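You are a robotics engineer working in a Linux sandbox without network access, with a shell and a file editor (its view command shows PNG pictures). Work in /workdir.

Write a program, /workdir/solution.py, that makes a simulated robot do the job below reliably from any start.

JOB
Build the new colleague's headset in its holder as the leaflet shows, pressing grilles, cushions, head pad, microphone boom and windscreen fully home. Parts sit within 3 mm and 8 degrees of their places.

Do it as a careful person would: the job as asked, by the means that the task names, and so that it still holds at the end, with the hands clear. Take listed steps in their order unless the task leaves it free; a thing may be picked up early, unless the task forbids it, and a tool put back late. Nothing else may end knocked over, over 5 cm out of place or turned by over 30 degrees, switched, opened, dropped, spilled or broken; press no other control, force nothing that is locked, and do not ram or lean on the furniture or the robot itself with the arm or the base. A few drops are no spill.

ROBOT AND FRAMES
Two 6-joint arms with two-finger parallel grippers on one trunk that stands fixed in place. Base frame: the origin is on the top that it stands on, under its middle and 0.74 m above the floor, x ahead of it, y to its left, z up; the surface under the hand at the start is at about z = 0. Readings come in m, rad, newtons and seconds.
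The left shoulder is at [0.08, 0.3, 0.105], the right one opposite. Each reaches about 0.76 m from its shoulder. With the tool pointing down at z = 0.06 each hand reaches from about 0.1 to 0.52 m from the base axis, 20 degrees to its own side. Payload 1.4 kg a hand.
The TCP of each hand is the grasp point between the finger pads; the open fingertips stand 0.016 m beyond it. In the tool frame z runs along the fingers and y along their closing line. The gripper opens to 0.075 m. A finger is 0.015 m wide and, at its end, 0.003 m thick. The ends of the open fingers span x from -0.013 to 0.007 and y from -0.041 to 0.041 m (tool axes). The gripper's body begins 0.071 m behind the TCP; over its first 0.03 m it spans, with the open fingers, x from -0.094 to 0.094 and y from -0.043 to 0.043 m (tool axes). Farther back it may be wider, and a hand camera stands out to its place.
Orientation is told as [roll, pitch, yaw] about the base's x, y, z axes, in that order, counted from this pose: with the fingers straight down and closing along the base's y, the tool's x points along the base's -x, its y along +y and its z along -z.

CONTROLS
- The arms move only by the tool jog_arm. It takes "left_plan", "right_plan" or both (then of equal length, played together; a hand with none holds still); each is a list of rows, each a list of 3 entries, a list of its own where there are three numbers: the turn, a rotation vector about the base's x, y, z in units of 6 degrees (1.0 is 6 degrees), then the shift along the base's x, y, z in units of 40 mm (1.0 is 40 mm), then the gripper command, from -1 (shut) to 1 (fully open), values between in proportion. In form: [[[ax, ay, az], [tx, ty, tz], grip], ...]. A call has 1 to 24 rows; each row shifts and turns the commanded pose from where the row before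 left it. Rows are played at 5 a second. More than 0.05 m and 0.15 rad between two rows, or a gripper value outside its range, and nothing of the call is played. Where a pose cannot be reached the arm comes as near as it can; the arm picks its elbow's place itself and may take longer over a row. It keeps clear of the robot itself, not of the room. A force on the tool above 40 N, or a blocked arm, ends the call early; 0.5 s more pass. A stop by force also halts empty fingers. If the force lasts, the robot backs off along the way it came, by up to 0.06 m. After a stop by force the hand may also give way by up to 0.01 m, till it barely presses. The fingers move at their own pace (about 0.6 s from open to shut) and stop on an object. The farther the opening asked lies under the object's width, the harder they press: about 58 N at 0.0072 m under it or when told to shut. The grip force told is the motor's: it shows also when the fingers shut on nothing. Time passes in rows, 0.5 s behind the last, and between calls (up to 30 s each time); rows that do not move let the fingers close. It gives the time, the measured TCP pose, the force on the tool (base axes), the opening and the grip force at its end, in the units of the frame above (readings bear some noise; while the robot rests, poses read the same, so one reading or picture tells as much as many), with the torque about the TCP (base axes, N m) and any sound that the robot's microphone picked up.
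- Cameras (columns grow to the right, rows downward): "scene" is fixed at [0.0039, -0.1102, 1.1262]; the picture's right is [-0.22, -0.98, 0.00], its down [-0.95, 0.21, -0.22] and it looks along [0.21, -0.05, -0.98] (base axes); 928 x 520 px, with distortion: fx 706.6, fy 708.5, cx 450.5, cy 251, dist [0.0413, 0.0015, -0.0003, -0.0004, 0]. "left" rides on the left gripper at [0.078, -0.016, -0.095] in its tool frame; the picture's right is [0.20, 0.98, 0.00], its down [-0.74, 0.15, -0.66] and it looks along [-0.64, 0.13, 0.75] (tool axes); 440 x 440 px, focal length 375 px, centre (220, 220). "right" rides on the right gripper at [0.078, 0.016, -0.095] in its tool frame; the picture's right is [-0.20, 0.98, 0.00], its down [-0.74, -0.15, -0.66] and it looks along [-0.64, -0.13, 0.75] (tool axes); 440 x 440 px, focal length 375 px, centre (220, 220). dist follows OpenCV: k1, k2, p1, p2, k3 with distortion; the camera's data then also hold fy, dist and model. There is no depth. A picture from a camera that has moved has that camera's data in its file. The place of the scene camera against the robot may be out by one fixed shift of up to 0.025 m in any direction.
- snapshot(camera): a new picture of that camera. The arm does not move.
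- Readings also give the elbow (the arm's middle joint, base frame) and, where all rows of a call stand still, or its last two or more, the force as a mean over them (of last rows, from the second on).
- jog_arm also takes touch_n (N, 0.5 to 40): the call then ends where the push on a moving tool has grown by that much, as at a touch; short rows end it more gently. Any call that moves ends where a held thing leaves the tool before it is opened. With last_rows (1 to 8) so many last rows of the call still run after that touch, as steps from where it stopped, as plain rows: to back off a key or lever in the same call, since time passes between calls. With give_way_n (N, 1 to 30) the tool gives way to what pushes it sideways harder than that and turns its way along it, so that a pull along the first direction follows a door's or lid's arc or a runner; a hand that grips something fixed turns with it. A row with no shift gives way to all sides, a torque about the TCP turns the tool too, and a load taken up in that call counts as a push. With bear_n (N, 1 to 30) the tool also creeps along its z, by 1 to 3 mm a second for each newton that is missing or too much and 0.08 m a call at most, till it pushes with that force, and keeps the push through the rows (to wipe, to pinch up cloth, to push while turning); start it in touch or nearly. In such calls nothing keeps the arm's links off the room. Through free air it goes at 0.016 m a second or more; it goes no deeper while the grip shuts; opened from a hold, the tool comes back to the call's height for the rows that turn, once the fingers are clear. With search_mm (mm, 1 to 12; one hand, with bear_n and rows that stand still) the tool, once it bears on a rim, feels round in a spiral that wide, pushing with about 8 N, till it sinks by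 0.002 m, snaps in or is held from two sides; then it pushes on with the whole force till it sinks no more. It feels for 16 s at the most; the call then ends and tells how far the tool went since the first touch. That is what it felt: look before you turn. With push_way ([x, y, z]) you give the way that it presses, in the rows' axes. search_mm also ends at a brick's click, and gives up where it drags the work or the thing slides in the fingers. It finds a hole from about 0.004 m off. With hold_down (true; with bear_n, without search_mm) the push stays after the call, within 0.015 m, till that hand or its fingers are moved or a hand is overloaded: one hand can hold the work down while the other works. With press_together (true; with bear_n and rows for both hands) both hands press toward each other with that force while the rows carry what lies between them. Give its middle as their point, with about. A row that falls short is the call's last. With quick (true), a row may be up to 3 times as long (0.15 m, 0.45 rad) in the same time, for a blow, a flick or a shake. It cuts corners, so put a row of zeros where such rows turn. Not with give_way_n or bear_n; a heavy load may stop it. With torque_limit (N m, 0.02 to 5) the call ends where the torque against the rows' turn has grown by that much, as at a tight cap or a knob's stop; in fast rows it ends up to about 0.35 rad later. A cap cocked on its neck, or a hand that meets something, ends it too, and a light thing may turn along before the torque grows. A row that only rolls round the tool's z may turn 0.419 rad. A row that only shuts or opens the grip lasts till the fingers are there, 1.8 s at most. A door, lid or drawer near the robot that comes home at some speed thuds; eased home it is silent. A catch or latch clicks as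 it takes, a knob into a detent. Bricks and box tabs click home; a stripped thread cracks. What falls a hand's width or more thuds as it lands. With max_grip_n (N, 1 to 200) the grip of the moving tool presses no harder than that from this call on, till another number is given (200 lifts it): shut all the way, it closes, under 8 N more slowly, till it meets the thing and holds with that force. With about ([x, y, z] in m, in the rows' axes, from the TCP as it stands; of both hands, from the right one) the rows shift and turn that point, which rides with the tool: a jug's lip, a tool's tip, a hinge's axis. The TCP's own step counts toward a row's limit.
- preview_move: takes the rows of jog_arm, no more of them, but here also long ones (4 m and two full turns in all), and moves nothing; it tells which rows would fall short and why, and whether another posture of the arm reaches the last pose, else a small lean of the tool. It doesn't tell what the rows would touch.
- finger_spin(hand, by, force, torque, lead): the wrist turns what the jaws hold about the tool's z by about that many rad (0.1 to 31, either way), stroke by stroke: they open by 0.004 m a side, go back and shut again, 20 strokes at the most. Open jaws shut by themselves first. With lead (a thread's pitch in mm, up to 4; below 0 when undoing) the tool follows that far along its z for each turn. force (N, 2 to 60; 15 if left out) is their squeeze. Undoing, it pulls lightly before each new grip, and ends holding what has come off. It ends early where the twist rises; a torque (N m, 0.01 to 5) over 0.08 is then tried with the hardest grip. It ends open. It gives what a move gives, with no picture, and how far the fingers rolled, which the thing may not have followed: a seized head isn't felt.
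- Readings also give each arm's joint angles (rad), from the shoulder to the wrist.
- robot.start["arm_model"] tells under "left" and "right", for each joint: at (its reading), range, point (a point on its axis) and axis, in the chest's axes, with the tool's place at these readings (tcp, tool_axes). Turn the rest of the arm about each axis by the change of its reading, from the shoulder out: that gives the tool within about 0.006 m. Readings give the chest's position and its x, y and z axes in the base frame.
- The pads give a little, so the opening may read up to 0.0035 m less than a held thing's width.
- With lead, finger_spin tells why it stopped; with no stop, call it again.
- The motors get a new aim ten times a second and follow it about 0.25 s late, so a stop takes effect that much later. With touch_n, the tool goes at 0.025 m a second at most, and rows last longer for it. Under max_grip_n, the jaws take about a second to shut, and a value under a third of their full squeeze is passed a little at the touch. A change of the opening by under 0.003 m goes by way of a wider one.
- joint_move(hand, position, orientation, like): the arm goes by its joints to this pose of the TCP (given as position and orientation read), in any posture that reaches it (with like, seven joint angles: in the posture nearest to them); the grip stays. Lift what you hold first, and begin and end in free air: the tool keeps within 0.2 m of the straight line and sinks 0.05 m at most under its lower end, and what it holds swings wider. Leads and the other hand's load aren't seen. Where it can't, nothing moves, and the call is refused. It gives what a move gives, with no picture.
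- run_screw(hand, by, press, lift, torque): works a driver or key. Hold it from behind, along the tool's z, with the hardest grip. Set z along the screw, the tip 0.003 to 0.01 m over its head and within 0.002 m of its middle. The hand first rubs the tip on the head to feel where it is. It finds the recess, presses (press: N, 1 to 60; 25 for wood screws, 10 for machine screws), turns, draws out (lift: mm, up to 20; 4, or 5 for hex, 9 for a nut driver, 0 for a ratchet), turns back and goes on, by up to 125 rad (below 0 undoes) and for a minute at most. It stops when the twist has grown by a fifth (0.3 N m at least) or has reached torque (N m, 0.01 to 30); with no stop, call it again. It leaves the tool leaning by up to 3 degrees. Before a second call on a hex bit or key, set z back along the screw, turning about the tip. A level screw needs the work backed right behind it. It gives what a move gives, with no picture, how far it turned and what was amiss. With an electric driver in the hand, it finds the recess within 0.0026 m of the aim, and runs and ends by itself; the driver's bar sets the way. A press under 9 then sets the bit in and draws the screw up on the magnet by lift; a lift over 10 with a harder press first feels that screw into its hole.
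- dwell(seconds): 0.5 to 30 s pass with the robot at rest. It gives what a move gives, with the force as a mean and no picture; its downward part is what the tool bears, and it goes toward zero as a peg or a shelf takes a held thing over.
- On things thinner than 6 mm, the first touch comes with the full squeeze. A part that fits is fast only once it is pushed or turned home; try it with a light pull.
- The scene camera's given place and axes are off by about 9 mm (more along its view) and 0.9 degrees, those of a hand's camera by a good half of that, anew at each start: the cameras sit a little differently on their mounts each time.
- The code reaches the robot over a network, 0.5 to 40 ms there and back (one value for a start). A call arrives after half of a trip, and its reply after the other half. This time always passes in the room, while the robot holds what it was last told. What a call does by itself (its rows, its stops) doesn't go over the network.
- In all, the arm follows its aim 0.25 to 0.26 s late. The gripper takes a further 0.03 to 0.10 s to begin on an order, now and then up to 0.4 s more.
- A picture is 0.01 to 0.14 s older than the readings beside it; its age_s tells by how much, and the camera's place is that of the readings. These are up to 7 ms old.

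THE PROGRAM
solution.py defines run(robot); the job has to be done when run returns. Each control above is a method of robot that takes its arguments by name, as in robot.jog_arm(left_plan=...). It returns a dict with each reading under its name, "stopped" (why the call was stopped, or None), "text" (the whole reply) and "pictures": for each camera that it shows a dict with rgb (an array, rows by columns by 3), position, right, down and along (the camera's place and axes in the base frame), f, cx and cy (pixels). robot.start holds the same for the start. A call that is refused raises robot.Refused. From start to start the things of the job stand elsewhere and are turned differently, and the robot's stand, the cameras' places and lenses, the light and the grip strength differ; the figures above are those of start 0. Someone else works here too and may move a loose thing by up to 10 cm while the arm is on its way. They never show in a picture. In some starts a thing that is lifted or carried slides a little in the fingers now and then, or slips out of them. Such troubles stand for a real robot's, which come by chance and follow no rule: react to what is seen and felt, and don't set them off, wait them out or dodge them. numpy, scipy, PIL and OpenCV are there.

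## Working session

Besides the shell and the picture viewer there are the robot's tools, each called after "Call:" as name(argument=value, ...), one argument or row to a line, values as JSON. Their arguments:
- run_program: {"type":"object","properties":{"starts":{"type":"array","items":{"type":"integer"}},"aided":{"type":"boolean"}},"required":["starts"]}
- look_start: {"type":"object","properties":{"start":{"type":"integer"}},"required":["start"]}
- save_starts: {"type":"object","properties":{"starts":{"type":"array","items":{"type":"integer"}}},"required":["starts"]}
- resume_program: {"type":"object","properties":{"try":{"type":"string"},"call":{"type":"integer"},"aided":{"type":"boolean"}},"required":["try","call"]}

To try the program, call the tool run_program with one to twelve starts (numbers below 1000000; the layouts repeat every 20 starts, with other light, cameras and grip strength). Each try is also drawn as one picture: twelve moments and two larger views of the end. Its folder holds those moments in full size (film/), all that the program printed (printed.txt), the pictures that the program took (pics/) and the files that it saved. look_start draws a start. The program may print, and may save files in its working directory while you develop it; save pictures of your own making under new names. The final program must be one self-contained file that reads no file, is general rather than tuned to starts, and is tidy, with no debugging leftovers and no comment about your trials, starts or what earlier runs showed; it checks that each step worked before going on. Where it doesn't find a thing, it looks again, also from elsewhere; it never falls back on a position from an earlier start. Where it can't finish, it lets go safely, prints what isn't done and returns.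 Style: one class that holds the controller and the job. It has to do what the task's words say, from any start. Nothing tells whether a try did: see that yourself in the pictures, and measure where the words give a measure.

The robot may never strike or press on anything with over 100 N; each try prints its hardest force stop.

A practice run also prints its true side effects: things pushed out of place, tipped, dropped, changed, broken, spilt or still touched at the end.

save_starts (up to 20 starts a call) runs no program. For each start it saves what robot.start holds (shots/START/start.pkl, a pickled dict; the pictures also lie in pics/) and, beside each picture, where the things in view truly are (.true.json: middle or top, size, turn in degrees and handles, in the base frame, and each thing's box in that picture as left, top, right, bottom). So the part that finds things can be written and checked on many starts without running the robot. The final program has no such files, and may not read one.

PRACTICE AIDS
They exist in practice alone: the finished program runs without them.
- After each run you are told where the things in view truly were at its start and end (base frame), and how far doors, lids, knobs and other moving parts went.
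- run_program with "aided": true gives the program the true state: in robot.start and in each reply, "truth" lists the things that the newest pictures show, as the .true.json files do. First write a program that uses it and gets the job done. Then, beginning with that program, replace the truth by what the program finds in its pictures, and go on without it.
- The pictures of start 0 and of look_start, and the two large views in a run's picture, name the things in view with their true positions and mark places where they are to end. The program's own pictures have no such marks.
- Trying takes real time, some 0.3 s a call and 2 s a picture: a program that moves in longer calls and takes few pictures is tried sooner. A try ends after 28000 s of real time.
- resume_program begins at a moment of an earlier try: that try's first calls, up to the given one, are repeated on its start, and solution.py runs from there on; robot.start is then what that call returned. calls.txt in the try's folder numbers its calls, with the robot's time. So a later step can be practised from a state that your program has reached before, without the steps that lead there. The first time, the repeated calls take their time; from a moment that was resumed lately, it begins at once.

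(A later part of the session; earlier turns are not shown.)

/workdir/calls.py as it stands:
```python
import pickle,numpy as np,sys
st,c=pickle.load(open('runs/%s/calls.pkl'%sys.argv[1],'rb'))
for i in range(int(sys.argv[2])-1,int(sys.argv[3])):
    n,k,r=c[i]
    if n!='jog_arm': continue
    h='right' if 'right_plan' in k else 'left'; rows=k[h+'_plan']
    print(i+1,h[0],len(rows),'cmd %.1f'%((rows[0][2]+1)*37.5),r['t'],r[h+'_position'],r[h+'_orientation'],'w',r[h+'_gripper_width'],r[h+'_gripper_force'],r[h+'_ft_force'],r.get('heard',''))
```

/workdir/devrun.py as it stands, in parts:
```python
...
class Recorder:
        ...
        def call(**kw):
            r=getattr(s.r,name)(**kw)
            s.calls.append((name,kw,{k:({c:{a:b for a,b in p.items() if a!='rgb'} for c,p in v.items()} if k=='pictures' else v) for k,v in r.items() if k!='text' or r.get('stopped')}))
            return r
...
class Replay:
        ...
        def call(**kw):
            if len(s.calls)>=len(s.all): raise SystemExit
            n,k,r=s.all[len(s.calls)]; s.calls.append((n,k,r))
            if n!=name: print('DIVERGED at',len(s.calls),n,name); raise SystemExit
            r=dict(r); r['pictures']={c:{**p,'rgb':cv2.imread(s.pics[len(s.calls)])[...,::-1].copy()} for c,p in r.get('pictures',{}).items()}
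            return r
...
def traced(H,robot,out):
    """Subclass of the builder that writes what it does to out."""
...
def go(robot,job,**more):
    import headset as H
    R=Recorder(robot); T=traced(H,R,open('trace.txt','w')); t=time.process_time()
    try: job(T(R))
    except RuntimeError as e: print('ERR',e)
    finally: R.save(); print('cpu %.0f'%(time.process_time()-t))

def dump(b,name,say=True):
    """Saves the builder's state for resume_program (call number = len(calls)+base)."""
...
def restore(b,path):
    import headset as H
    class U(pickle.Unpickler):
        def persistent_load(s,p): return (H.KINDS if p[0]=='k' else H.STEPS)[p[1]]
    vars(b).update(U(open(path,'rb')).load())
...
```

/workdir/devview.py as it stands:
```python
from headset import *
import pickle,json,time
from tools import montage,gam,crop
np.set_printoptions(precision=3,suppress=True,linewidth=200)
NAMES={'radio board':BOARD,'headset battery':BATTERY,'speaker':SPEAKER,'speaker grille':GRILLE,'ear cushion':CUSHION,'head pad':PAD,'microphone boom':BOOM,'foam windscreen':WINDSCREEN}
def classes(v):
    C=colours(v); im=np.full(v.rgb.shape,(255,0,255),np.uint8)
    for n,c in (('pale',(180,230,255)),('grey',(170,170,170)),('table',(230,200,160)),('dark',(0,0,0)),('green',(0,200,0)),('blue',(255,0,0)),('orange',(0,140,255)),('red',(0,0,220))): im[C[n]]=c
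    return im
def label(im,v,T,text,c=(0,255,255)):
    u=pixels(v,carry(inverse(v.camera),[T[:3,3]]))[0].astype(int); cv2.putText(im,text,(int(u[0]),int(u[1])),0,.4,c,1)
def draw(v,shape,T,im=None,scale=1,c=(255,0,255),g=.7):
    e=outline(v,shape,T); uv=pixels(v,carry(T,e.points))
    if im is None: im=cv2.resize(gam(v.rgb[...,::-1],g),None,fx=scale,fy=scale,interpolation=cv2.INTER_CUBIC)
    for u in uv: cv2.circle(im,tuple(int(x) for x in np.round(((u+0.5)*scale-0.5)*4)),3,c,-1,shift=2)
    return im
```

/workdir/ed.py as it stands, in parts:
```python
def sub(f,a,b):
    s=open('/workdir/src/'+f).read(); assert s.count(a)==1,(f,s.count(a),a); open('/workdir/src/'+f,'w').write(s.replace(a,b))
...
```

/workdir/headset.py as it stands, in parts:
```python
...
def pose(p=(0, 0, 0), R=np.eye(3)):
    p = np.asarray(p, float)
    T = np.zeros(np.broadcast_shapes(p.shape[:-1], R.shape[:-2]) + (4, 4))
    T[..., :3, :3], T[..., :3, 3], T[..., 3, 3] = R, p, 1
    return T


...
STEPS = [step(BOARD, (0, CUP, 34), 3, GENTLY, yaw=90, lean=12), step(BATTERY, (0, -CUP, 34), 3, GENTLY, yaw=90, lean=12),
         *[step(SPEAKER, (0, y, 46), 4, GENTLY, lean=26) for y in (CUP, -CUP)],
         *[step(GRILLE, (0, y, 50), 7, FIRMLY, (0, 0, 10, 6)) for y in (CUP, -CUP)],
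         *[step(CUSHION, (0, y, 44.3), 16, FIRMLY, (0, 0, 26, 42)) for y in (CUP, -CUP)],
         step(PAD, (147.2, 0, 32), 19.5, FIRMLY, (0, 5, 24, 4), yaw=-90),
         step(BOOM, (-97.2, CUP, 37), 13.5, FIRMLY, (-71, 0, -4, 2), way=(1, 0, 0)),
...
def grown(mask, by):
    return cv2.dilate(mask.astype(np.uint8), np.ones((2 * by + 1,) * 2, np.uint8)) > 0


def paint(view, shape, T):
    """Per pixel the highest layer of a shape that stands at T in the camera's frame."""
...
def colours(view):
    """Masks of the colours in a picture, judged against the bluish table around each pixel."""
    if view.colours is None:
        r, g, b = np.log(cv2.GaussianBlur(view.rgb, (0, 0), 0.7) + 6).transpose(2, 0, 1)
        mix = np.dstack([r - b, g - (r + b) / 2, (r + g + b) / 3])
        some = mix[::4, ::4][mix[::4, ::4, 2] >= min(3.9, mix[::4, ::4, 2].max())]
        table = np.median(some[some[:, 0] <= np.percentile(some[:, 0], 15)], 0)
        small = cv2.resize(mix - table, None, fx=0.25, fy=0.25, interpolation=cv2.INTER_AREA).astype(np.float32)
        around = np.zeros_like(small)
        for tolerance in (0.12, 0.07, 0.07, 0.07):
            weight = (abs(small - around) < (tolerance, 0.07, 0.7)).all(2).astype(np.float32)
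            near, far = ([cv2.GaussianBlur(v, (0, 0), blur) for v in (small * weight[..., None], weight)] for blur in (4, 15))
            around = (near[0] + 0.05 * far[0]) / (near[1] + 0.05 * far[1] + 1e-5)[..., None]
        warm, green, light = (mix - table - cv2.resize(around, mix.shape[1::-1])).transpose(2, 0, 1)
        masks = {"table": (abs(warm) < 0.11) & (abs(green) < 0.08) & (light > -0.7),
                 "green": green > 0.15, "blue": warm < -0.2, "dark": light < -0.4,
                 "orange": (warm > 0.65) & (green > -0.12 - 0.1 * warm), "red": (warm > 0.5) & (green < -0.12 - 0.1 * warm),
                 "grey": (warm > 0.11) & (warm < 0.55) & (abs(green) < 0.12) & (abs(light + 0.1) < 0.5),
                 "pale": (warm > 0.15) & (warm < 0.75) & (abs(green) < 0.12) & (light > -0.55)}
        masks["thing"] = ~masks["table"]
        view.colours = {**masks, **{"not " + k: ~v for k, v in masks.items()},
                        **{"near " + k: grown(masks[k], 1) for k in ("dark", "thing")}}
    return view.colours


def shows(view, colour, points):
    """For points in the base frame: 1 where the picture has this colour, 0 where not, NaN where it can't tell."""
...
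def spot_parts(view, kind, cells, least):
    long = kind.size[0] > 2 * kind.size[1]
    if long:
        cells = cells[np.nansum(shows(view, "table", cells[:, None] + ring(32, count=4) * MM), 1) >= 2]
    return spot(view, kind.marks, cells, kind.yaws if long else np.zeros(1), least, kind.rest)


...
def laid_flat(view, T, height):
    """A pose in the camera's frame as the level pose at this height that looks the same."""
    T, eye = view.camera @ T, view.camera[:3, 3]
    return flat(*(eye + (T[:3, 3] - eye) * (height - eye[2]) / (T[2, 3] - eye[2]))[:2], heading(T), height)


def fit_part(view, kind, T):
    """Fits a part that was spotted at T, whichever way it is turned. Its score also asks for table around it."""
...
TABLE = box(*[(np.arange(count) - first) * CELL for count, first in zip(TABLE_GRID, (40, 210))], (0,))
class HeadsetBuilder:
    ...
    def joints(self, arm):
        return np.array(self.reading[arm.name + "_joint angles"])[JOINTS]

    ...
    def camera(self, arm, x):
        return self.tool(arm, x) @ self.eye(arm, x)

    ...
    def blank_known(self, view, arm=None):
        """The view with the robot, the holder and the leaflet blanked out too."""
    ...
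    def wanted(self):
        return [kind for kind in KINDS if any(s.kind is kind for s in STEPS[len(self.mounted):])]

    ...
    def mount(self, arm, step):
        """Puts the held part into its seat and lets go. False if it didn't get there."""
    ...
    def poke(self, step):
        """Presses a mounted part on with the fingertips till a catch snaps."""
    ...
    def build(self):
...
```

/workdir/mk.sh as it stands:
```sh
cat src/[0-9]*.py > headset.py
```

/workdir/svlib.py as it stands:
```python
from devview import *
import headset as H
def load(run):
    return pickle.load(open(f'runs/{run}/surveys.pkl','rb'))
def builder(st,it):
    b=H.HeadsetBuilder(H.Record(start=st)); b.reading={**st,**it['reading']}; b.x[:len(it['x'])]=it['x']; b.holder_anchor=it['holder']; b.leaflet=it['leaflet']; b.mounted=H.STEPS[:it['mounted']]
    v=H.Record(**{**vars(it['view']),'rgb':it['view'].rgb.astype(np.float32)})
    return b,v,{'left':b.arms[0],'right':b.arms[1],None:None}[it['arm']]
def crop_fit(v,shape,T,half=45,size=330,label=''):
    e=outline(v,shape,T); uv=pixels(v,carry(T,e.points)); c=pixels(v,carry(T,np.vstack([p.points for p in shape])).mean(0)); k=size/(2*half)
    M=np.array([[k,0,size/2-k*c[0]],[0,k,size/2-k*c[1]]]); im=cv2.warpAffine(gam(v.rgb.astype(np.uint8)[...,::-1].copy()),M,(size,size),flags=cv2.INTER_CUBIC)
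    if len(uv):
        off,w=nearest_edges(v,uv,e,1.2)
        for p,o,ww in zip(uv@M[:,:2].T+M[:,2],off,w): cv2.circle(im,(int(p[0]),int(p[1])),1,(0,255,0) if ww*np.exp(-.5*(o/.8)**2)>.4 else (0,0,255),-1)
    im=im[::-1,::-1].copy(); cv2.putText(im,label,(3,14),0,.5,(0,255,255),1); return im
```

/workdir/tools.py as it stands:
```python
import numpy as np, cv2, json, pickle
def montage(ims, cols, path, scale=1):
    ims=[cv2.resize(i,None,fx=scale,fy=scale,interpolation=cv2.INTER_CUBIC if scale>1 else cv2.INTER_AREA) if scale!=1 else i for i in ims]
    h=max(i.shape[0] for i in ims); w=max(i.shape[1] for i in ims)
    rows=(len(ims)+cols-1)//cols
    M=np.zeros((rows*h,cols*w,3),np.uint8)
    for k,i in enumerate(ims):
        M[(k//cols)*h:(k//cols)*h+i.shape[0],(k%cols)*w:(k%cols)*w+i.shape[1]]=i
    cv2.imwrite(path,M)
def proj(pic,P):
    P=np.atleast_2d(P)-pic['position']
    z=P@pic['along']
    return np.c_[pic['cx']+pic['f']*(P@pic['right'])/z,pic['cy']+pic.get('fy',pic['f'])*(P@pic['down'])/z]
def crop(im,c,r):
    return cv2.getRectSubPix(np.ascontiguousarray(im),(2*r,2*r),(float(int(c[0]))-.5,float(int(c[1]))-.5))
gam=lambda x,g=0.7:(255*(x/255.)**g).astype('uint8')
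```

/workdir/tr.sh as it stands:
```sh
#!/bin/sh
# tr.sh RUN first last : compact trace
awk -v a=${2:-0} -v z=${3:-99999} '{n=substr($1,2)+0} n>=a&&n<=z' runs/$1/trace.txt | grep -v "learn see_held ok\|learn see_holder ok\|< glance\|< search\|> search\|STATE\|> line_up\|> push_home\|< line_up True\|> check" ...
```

View /workdir/v/a.png

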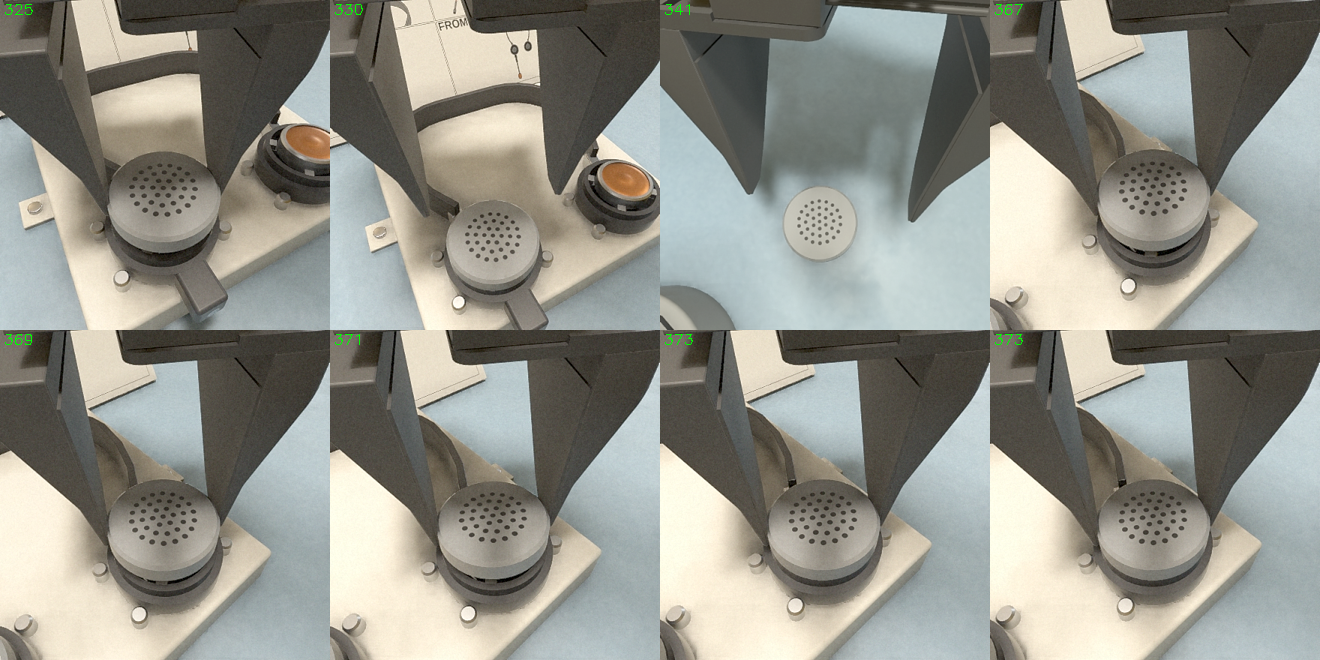

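```bash
cd /workdir && python - <<'E'
import pickle,glob,collections,os
C=collections.Counter()
for f in sorted(glob.glob('runs/*/calls.pkl')):
    try: st,c=pickle.load(open(f,'rb'))
    except Exception as e: continue
    ev=[(i+1,n[0],r['heard']) for i,(n,k,r) in enumerate(c) if r.get('heard')]
    for e in ev: C[e[1:]]+=1
    if any('pop' in e[2] for e in ev): print(f,ev)
print(C)
E
grep -n "372\b" runs/031_start12/calls.txt | head -3 | cut -c1-400; grep -n -i "pop\|snap\b" runs/031_start12/calls.txt | head | cut -c1-300
```

```text
runs/027_start0/calls.pkl [(228, 'j', 'snap'), (229, 'j', 'pop'), (309, 'j', 'snap'), (336, 'j', 'snap'), (372, 'j', 'snap'), (410, 'j', 'snap'), (453, 'j', 'snap'), (495, 'j', 'snap')]
runs/027_start4/calls.pkl [(395, 'j', 'snap'), (425, 'j', 'snap'), (459, 'j', 'pop'), (471, 'j', 'snap, snap'), (496, 'j', 'snap'), (611, 'j', 'snap'), (709, 'j', 'snap'), (927, 'j', 'snap')]
runs/031_start12/calls.pkl [(326, 'j', 'snap'), (327, 'j', 'pop'), (334, 'j', 'snap'), (372, 'j', 'pop')]
Counter({('j', 'snap'): 42, ('j', 'pop'): 4, ('j', 'thud'): 3, ('j', 'thud, thud, thud'): 1, ('j', 'snap, snap'): 1})
372:372 678.2 s jog_arm
```

```bash
cd /workdir && cat > mkstate.py <<'E'
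"""python3 mkstate.py RUN call...: replays a try with the code it ran and saves the builder's state before the call after these."""
import sys,io,os,importlib.util
folder='/workdir/runs/'+sys.argv[1]; calls=sorted(map(int,sys.argv[2:]))
spec=importlib.util.spec_from_file_location('headset',folder+'/headset_used.py'); H=importlib.util.module_from_spec(spec); sys.modules['headset']=H; spec.loader.exec_module(H)
from devrun import *
class R2(Replay):
    def __getattr__(s,name):
        f=Replay.__getattr__(s,name)
        def g(**kw):
            if len(s.calls) in calls: dump(s.b,folder+'/at%d'%len(s.calls))
            if len(s.calls)>=calls[-1]: raise SystemExit
            return f(**kw)
        return g
R=R2(folder); os.chdir('/tmp'); R.b=traced(H,R,io.StringIO())(R)
R.b.build()
if len(R.calls) in calls: dump(R.b,folder+'/at%d'%len(R.calls))
E
python mkstate.py 031_start12 373 375 & python mkstate.py 031_start7 12; wait
cat > solution.py <<'E'
import sys; sys.path.insert(0,'/workdir')
from devrun import *
from headset import *
def job(b):
    restore(b,'/workdir/runs/031_start12/at375.state'); b.reading=b.robot.start
    arm=b.arms[1]; st=STEPS[5]; arm.aim=b.joints(arm)
    b.pops=1
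    print('mount',b.mount(arm,st),b.snaps,b.pops)
    b.mounted.append(st)
    for k in (4,5):
        b.poke(STEPS[k]); print('poke',k,b.snaps,b.pops)
def run(robot): go(robot,job)
E
```

```text
state /workdir/runs/031_start7/at12 at call 12
state /workdir/runs/031_start12/at373 at call 373
Stopped: the grille can't be set down. Not mounted: grille, cushion, cushion, head pad, microphone boom, windscreen
The hands aren't clear: the grille can't be set down
state /workdir/runs/031_start12/at375 at call 375
```

Call:
resume_program(
  try="031_start12",
  call=375,
)

```text
start 12: the program ran to its end; ended at 731 s after 43 calls; force stops 0; side effects: none; picture: runs/032_start12/film.png
truly, at the start (base frame, m): radio board middle [0.136, -0.11, 0.006], turned 172.0 degrees; headset battery middle [0.254, -0.339, 0.006], turned 32.0 degrees; speaker middle [0.247, 0.148, 0.006], turned 19.0 degrees; speaker middle [0.401, -0.434, 0.006], turned 97.0 degrees; speaker grille middle [0.131, 0.007, 0.005], turned -69.0 degrees; ear cushion middle [0.24, 0.253, 0.013], turned 7.0 degrees; speaker grille middle [0.067, -0.498, 0.005], turned -116.0 degrees; ear cushion middle [0.291, -0.616, 0.013], turned -164.0 degrees; head pad middle [0.205, -0.4, 0.012], turned -58.0 degrees; microphone boom middle [0.466, 0.106, 0.006], turned 2.0 degrees; foam windscreen middle [0.443, -0.597, 0.011], turned -26.0 degrees; headset frame middle [0.334, -0.2, 0.041], turned -90.0 degrees; leaflet middle [0.577, -0.204, 0.133], turned -88.0 degrees
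truly, at the end (base frame, m): speaker grille middle [0.28, -0.25, 0.055], turned -60.0 degrees; ear cushion middle [0.24, 0.253, 0.013], turned 7.0 degrees; speaker grille middle [0.28, -0.15, 0.055], turned -120.0 degrees; ear cushion middle [0.291, -0.616, 0.013], turned -164.0 degrees; head pad middle [0.205, -0.4, 0.012], turned -58.0 degrees; microphone boom middle [0.466, 0.106, 0.006], turned 2.0 degrees; foam windscreen middle [0.443, -0.597, 0.011], turned -26.0 degrees; headset frame middle [0.334, -0.2, 0.041], turned -90.0 degrees; leaflet middle [0.577, -0.204, 0.133], turned -88.0 degrees
mount True 3 2
poke 4 4 2
poke 5 5 2
cpu 4
```

```bash
cd /workdir; ./tr.sh 032_start12 0 60 | cut -c1-110; python calls.py 032_start12 8 24 | cut -c1-150
```

```text
[0] > mount right grille
[2] work True [ 1.6 0.5 29.5 1.9 -18.3 -1.9] w 49.9
[4] work True [ 0.1 0.1 14.1 0.2 -12.4 1.2] w 49.9
[6] work True [-0.2 -0. 9.4 0.6 2.4 1.1] w 49.9
[7] press 0 F [ 1. 0.2 -0.1]
[8] work True [-0.2 -0.3 0.4 -2.5 2.4 0.6] w 49.9
[9] press 0 F [ 0.4 -0.5 1.9]
[10] work True [-0.1 -0.4 0.1 -1.6 2.4 0.9] w 49.9
[11] press 3 F [ 0.3 -0.1 5.6]
[12] work True [-0. -0.2 -0.7 -1.8 2.7 2.7] w 49.9
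[13] press 6 F [ 0.2 -0.2 7.7]
[14] work True [-0.1 -0.2 -1.1 -3.8 4.3 -1.7] w 49.9
[15] press 9 F [ 0.6 -0.5 12.1]
[16] work True [-0. -0.2 -1.2 -4.1 4.2 -2.5] w 49.9
[17] press 12 F [ 0.1 -1.1 14.4]
[18] work True [-0. -0.3 -1.5 -4.2 3.4 -3.3] w 49.9
[19] press 15 F [ 0.1 -0.9 17.4]
[20] work True [-0.1 -0.2 -1.7 -4.8 3. -5. ] w 49.9
[21] press 18 F [ 0. -0.4 19.2]
[22] work True [-0. -0.2 -1.9 -3.6 2.6 -5.7] w 49.9
[23] HEARD snap
[23] press 21 F [-0.3 -0.5 23.8]
[23] < push_home True
[24] HEARD pop
[27] < check True
[27] < mount True
[27] > poke grille
[30] learn see_holder WIDE 0.43 sup 0.72 n 536 surp 6 [ -1.1 3.3 1.1 -5.5 -11.7 7.4]
[32] HEARD snap
[32] press 3 F [0.5 0.1 6.1]
[35] < poke None
[35] > poke grille
[40] HEARD snap
[40] press 3 F [-0.3 0.9 5.6]
[43] < poke None
9 r 3 cmd 0.0 688.2 [0.2815, -0.2544, 0.0659] [-0.044, -0.044, -0.426] w 0.0499 29.4 [0.4, -0.5, 1.9] 
11 r 3 cmd 0.0 689.7 [0.2812, -0.2545, 0.0651] [-0.045, -0.044, -0.424] w 0.0499 29.7 [0.3, -0.1, 5.6] 
13 r 3 cmd 0.0 691.2 [0.2812, -0.2546, 0.0648] [-0.047, -0.044, -0.428] w 0.0499 29.2 [0.2, -0.2, 7.7] 
15 r 3 cmd 0.0 692.8 [0.2812, -0.2548, 0.0647] [-0.047, -0.044, -0.429] w 0.0499 29.3 [0.6, -0.5, 12.1] 
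17 r 3 cmd 0.0 694.3 [0.2811, -0.2551, 0.0644] [-0.047, -0.044, -0.429] w 0.0499 29.2 [0.1, -1.1, 14.4] 
19 r 3 cmd 0.0 695.8 [0.281, -0.2549, 0.0642] [-0.047, -0.044, -0.429] w 0.0499 29.0 [0.1, -0.9, 17.4] 
21 r 3 cmd 0.0 697.3 [0.2809, -0.2551, 0.064] [-0.046, -0.043, -0.429] w 0.0499 28.6 [0.0, -0.4, 19.2] 
23 r 3 cmd 0.0 698.9 [0.2809, -0.2545, 0.0639] [-0.042, -0.042, -0.429] w 0.0499 29.4 [-0.3, -0.5, 23.8] snap
24 r 3 cmd 0.0 700.0 [0.2806, -0.2539, 0.0652] [-0.038, -0.042, -0.432] w 0.0499 29.1 [0.2, -1.1, 1.3] pop
```

```bash
cd /workdir && ./tr.sh 031_start10 150 260 | grep -v "work\|press" | head -24; python - <<'E'
import pickle,numpy as np
st,c=pickle.load(open('/workdir/runs/031_start10/calls.pkl','rb'))
import re
t=open('/workdir/runs/031_start10/trace.txt').read()
k=[int(m) for m in re.findall(r'\[(\d+)\] > pick right speaker',t)]; print(k)
for i in range(k[0],k[1]):
    n,kw,r=c[i]
    if n=='jog_arm': print(i+1,r['right_position'],r['right_orientation'],np.round(r['right_joint angles'],2),r['right_ft_force'],r['right_wrist_torque'])
E
ls runs/031_start10/film
```

```text
[153] < pick True
[153] > mount right battery
[157] learn see_held WIDE 0.25 sup 0.55 n 28 surp 0 [ 0. -0.7 0.2 -44. 2.4 5.7]
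[176] < push_home True
[180] < check True
[180] < mount True
[180] < carry_out None
[180] > carry_out speaker
[180] > pick left speaker
[185] learn see_part ok sup 0.67 n 168 surp 4 [-0.6 0.5 4.6 0.5 8.3 0.3]
[187] learn see_part ok sup 0.66 n 188 surp 1 [ 0.3 -0.7 1.2 0.4 4.6 -1.2]
[191] < pick True
[191] > mount left speaker
[207] < push_home False
[222] < push_home True
[226] < check True
[226] < mount True
[226] < carry_out None
[226] > carry_out speaker
[226] > pick right speaker
[232] learn see_part ok sup 0.53 n 173 surp 1 [ 0.5 -0. 1. 2.2 -3. 0.8]
[234] learn see_part ok sup 0.50 n 184 surp 1 [ 0.2 0.4 0.7 1.1 -0.7 0.1]
[240] < pick False
[240] > pick right speaker
[226, 240, 252, 264, 276, 288, 300, 312, 324, 336, 348, 352, 356, 368, 380, 392, 404, 416, 428, 440]
227 [0.1705, -0.4731, 0.199] [-0.005, -0.452, -1.007] [-1.   -0.45  0.    1.89  1.25  1.58  0.01] [-0.2, 0.9, -0.1] [0.02, 0.0, -0.02]
228 [0.1705, -0.4731, 0.199] [-0.005, -0.452, -1.007] [-1.   -0.45  0.    1.89  1.25  1.58  0.01] [-0.1, -0.1, 0.1] [0.0, -0.01, -0.01]
229 [0.1586, -0.2677, 0.0626] [-0.051, 0.087, -0.55] [ 0.06 -0.42  0.    2.42  1.24  1.56  0.61] [1.0, -0.5, 0.3] [-0.02, -0.07, -0.01]
231 [0.1564, -0.267, 0.044] [-0.049, 0.073, -0.552] [ 0.07 -0.42  0.    2.5   1.16  1.57  0.62] [0.5, -0.4, -1.0] [0.04, 0.01, 0.01]
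233 [0.156, -0.2673, 0.0296] [-0.059, 0.082, -0.558] [ 0.07 -0.39  0.    2.54  1.09  1.57  0.63] [0.1, -1.1, 8.6] [0.14, -0.34, -0.05]
235 [0.1561, -0.2672, 0.0293] [-0.058, 0.087, -0.569] [ 0.06 -0.38  0.    2.54  1.09  1.57  0.63] [-1.3, -1.6, 11.6] [0.18, -0.54, -0.08]
236 [0.1562, -0.2672, 0.0301] [-0.072, 0.087, -0.555] [ 0.08 -0.37  0.    2.53  1.1   1.58  0.63] [-0.9, -3.8, 10.1] [0.24, -0.45, -0.12]
237 [0.1562, -0.2673, 0.03] [-0.068, 0.091, -0.553] [ 0.07 -0.37  0.    2.53  1.09  1.57  0.62] [-0.8, -1.3, 10.8] [0.19, -0.44, -0.07]
238 [0.156, -0.2669, 0.0298] [-0.063, 0.094, -0.567] [ 0.07 -0.37  0.    2.54  1.09  1.57  0.63] [-2.2, -3.1, 12.4] [0.29, -0.52, -0.09]
239 [0.1562, -0.2671, 0.0296] [-0.061, 0.091, -0.557] [ 0.07 -0.38  0.    2.54  1.09  1.57  0.62] [-1.0, -1.8, 12.6] [0.17, -0.58, -0.01]
240 [0.1577, -0.2683, 0.0693] [-0.068, 0.082, -0.564] [ 0.07 -0.42  0.    2.4   1.27  1.58  0.63] [-0.4, 0.2, -0.7] [0.02, -0.02, 0.01]
00_0s.png
01_33s.png
02_58s.png
03_95s.png
04_123s.png
05_183s.png
06_236s.png
07_339s.png
08_424s.png
09_583s.png
10_682s.png
11_764s.png
```

```bash
cd /workdir && rm -rf src_ctx5 && cp -r src src_ctx5 && cat ed.py
python - <<'E'
from ed import *
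sub('3_pictures',"""        masks["thing"] = ~masks["table"]
""","""        masks["thing"] = ~masks["table"]
        masks["blue"] = ~grown(~grown(masks["blue"], 3), 3)
""")
E
sh mk.sh; cat > dettest.py <<'E'
from svlib import *
import sys
from feas import NAMES
def truths(n):
    tr={}
    for c in ('scene','left','right'):
        for t in json.load(open(f'shots/{n%20}/pics/000_{c}.true.json'))['things']:
            if t['name'] in NAMES: tr[tuple(t['centre'])]=NAMES[t['name']].name
    return tr
out=[]
for run in sys.argv[2:]:
    st,items=load(run); tr=truths(int(run.split('start')[1]))
    for it in items:
        if it['arm'] is None: continue
        b,v,arm=builder(st,it); colours(v); w=b.blank_known(v,arm)
        seen=~np.isnan(shows(w,'table',TABLE))&(np.linalg.norm(TABLE-w.camera[:3,3],axis=1)<.55)
        known=[(k,np.array(c[:2])) for c,k in tr.items()]+[(a[0],a[1][:2,3]) for j in items for a in j['after'] if a[2] and abs(j['call']-it['call'])<40]
        for kind in b.wanted():
            for T,sc in spot_parts(w,kind,TABLE[seen],.15)[:4]:
                f=fit_part(w,kind,T); L=laid_flat(w,f.pose,kind.rest)
                true=any(k==kind.name and np.linalg.norm(c-L[:2,3])<.02 for k,c in known)
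                body=paint(w,kind.shape,f.pose)>0; around=grown(body,4)&~grown(body,2)&~w.hidden; C=colours(w)
                out.append(dict(run=run,call=it['call'],kind=kind.name,true=true,sc=sc,sup=f.support,score=f.score,shown=f.shown,count=f.count,table=C['table'][around].mean() if around.any() else 0,
                    notkey=1-C[kind.marks[0][0]][around].mean() if around.any() else 0,im=crop_fit(w,kind.shape,f.pose,half=max(20,int(.8*kind.size[0]*375/f.pose[2,3])),size=110) if f.support>.3 else None))
pickle.dump(out,open(sys.argv[1],'wb'))
E
time (python dettest.py /tmp/d1.pkl 031_start29 031_start3 031_start25 & python dettest.py /tmp/d2.pkl 031_start16 031_start10 031_start12 031_start7; wait)
cat > t.py <<'E'
import pickle,numpy as np
D=pickle.load(open('/tmp/d1.pkl','rb'))+pickle.load(open('/tmp/d2.pkl','rb'))
for k in sorted({d['kind'] for d in D}):
    for t in (1,0):
        E=[d for d in D if d['kind']==k and d['true']==t and d['shown']>.6]
        if not E: continue
        q=(5,25,50) if t else (50,95,100)
        P=lambda f:np.percentile([f(d) for d in E],q).round(2)
        print(k[:8].ljust(8),t,str(len(E)).rjust(4),'sup',P(lambda d:d['sup']),'score',P(lambda d:d['score']),'alt',P(lambda d:d['sup']*d['notkey']*(.5+.5*d['table'])*(d['count']+8)/(d['count']+20)))
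E
python t.py
```

```text
def sub(f,a,b):
    s=open('/workdir/src/'+f).read(); assert s.count(a)==1,(f,s.count(a),a); open('/workdir/src/'+f,'w').write(s.replace(a,b))
def span(f,a,b,new):
    s=open('/workdir/src/'+f).read(); i=s.index(a); j=s.index(b,i) if b else len(s); open('/workdir/src/'+f,'w').write(s[:i]+new+s[j:])
battery  1   86 sup [0.29 0.34 0.55] score [0.2  0.26 0.33] alt [0.2  0.25 0.4 ]
battery  0  109 sup [0.09 0.34 0.47] score [0.03 0.15 0.26] alt [0.04 0.16 0.24]
cushion  1   69 sup [0.12 0.78 0.86] score [0.07 0.62 0.75] alt [0.05 0.6  0.74]
cushion  0  911 sup [0.04 0.18 0.42] score [0.02 0.11 0.27] alt [0.02 0.1  0.25]
grille   1   26 sup [0.14 0.28 0.69] score [0.12 0.26 0.6 ] alt [0.12 0.26 0.62]
grille   0  327 sup [0.08 0.19 0.3 ] score [0.04 0.11 0.23] alt [0.04 0.11 0.23]
head pad 1   50 sup [0.24 0.38 0.47] score [0.17 0.26 0.38] alt [0.18 0.27 0.4 ]
head pad 0   12 sup [0.15 0.27 0.29] score [0.07 0.15 0.18] alt [0.1  0.17 0.19]
micropho 1    9 sup [0.26 0.34 0.57] score [0.2  0.31 0.46] alt [0.19 0.3  0.46]
micropho 0  804 sup [0.1  0.27 0.42] score [0.05 0.16 0.35] alt [0.05 0.15 0.35]
radio bo 1   59 sup [0.5  0.54 0.57] score [0.38 0.43 0.48] alt [0.39 0.43 0.48]
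radio bo 0  131 sup [0.05 0.33 0.68] score [0.01 0.17 0.34] alt [0.02 0.2  0.47]
speaker  1   58 sup [0.19 0.53 0.55] score [0.1  0.44 0.5 ] alt [0.13 0.46 0.5 ]
speaker  0  248 sup [0.15 0.24 0.32] score [0.07 0.14 0.22] alt [0.06 0.14 0.22]
windscre 1   61 sup [0.26 0.48 0.53] score [0.13 0.32 0.37] alt [0.12 0.34 0.39]
windscre 0  365 sup [0.13 0.42 0.62] score [0.05 0.21 0.37] alt [0.06 0.24 0.42]Traceback (most recent call last):
  File "<stdin>", line 2, in <module>
  File "/workdir/ed.py", line 2, in sub
    s=open('/workdir/src/'+f).read(); assert s.count(a)==1,(f,s.count(a),a); open('/workdir/src/'+f,'w').write(s.replace(a,b))
      ~~~~^^^^^^^^^^^^^^^^^^^
FileNotFoundError: [Errno 2] No such file or directory: '/workdir/src/3_pictures'

real	1m59.565s
user	3m39.073s
sys	0m1.043s
```

```bash
cd /workdir && sed -i "s#'/workdir/src/'+f#P(f)#g" ed.py && sed -i '1i import glob\ndef P(f): return glob.glob("/workdir/src/%s*"%f)[0]' ed.py && python - <<'E'
from ed import *
sub('3',"""        masks["thing"] = ~masks["table"]
""","""        masks["thing"] = ~masks["table"]
        masks["blue"] = ~grown(~grown(masks["blue"], 3), 3)
""")
E
sh mk.sh; (python dettest.py /tmp/d1.pkl 031_start29 031_start3 031_start25 & python dettest.py /tmp/d2.pkl 031_start16 031_start10 031_start12 031_start7; wait); python t.py | grep batt
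cat > detgal.py <<'E'
import pickle,numpy as np,cv2
from tools import montage
D=pickle.load(open('/tmp/d1.pkl','rb'))+pickle.load(open('/tmp/d2.pkl','rb')); ims=[]
def lab(d,c):
    im=d['im'].copy(); cv2.putText(im,'%s %.2f %.2f'%(d['kind'][:2],d['sup'],d['score']),(1,10),0,.36,c,1); return im
F=sorted([d for d in D if not d['true'] and d['shown']>.6 and d['im'] is not None],key=lambda d:-d['score'])[:24]
ims+=[lab(d,(0,0,255)) for d in F]
for k in sorted({d['kind'] for d in D}):
    E=[d for d in D if d['kind']==k and d['true'] and d['shown']>.6 and d['score']<.35 and d['im'] is not None]
    if E: ims+=[lab(E[i],(0,255,255)) for i in np.unique(np.linspace(0,len(E)-1,8).astype(int))]
montage(ims,12,'v/a.png')
E
rm -f v/a.png; python detgal.py
```

```text
battery  1   85 sup [0.3  0.46 0.61] score [0.22 0.29 0.47] alt [0.22 0.33 0.48]
battery  0  109 sup [0.09 0.34 0.47] score [0.03 0.15 0.26] alt [0.04 0.15 0.24]
```

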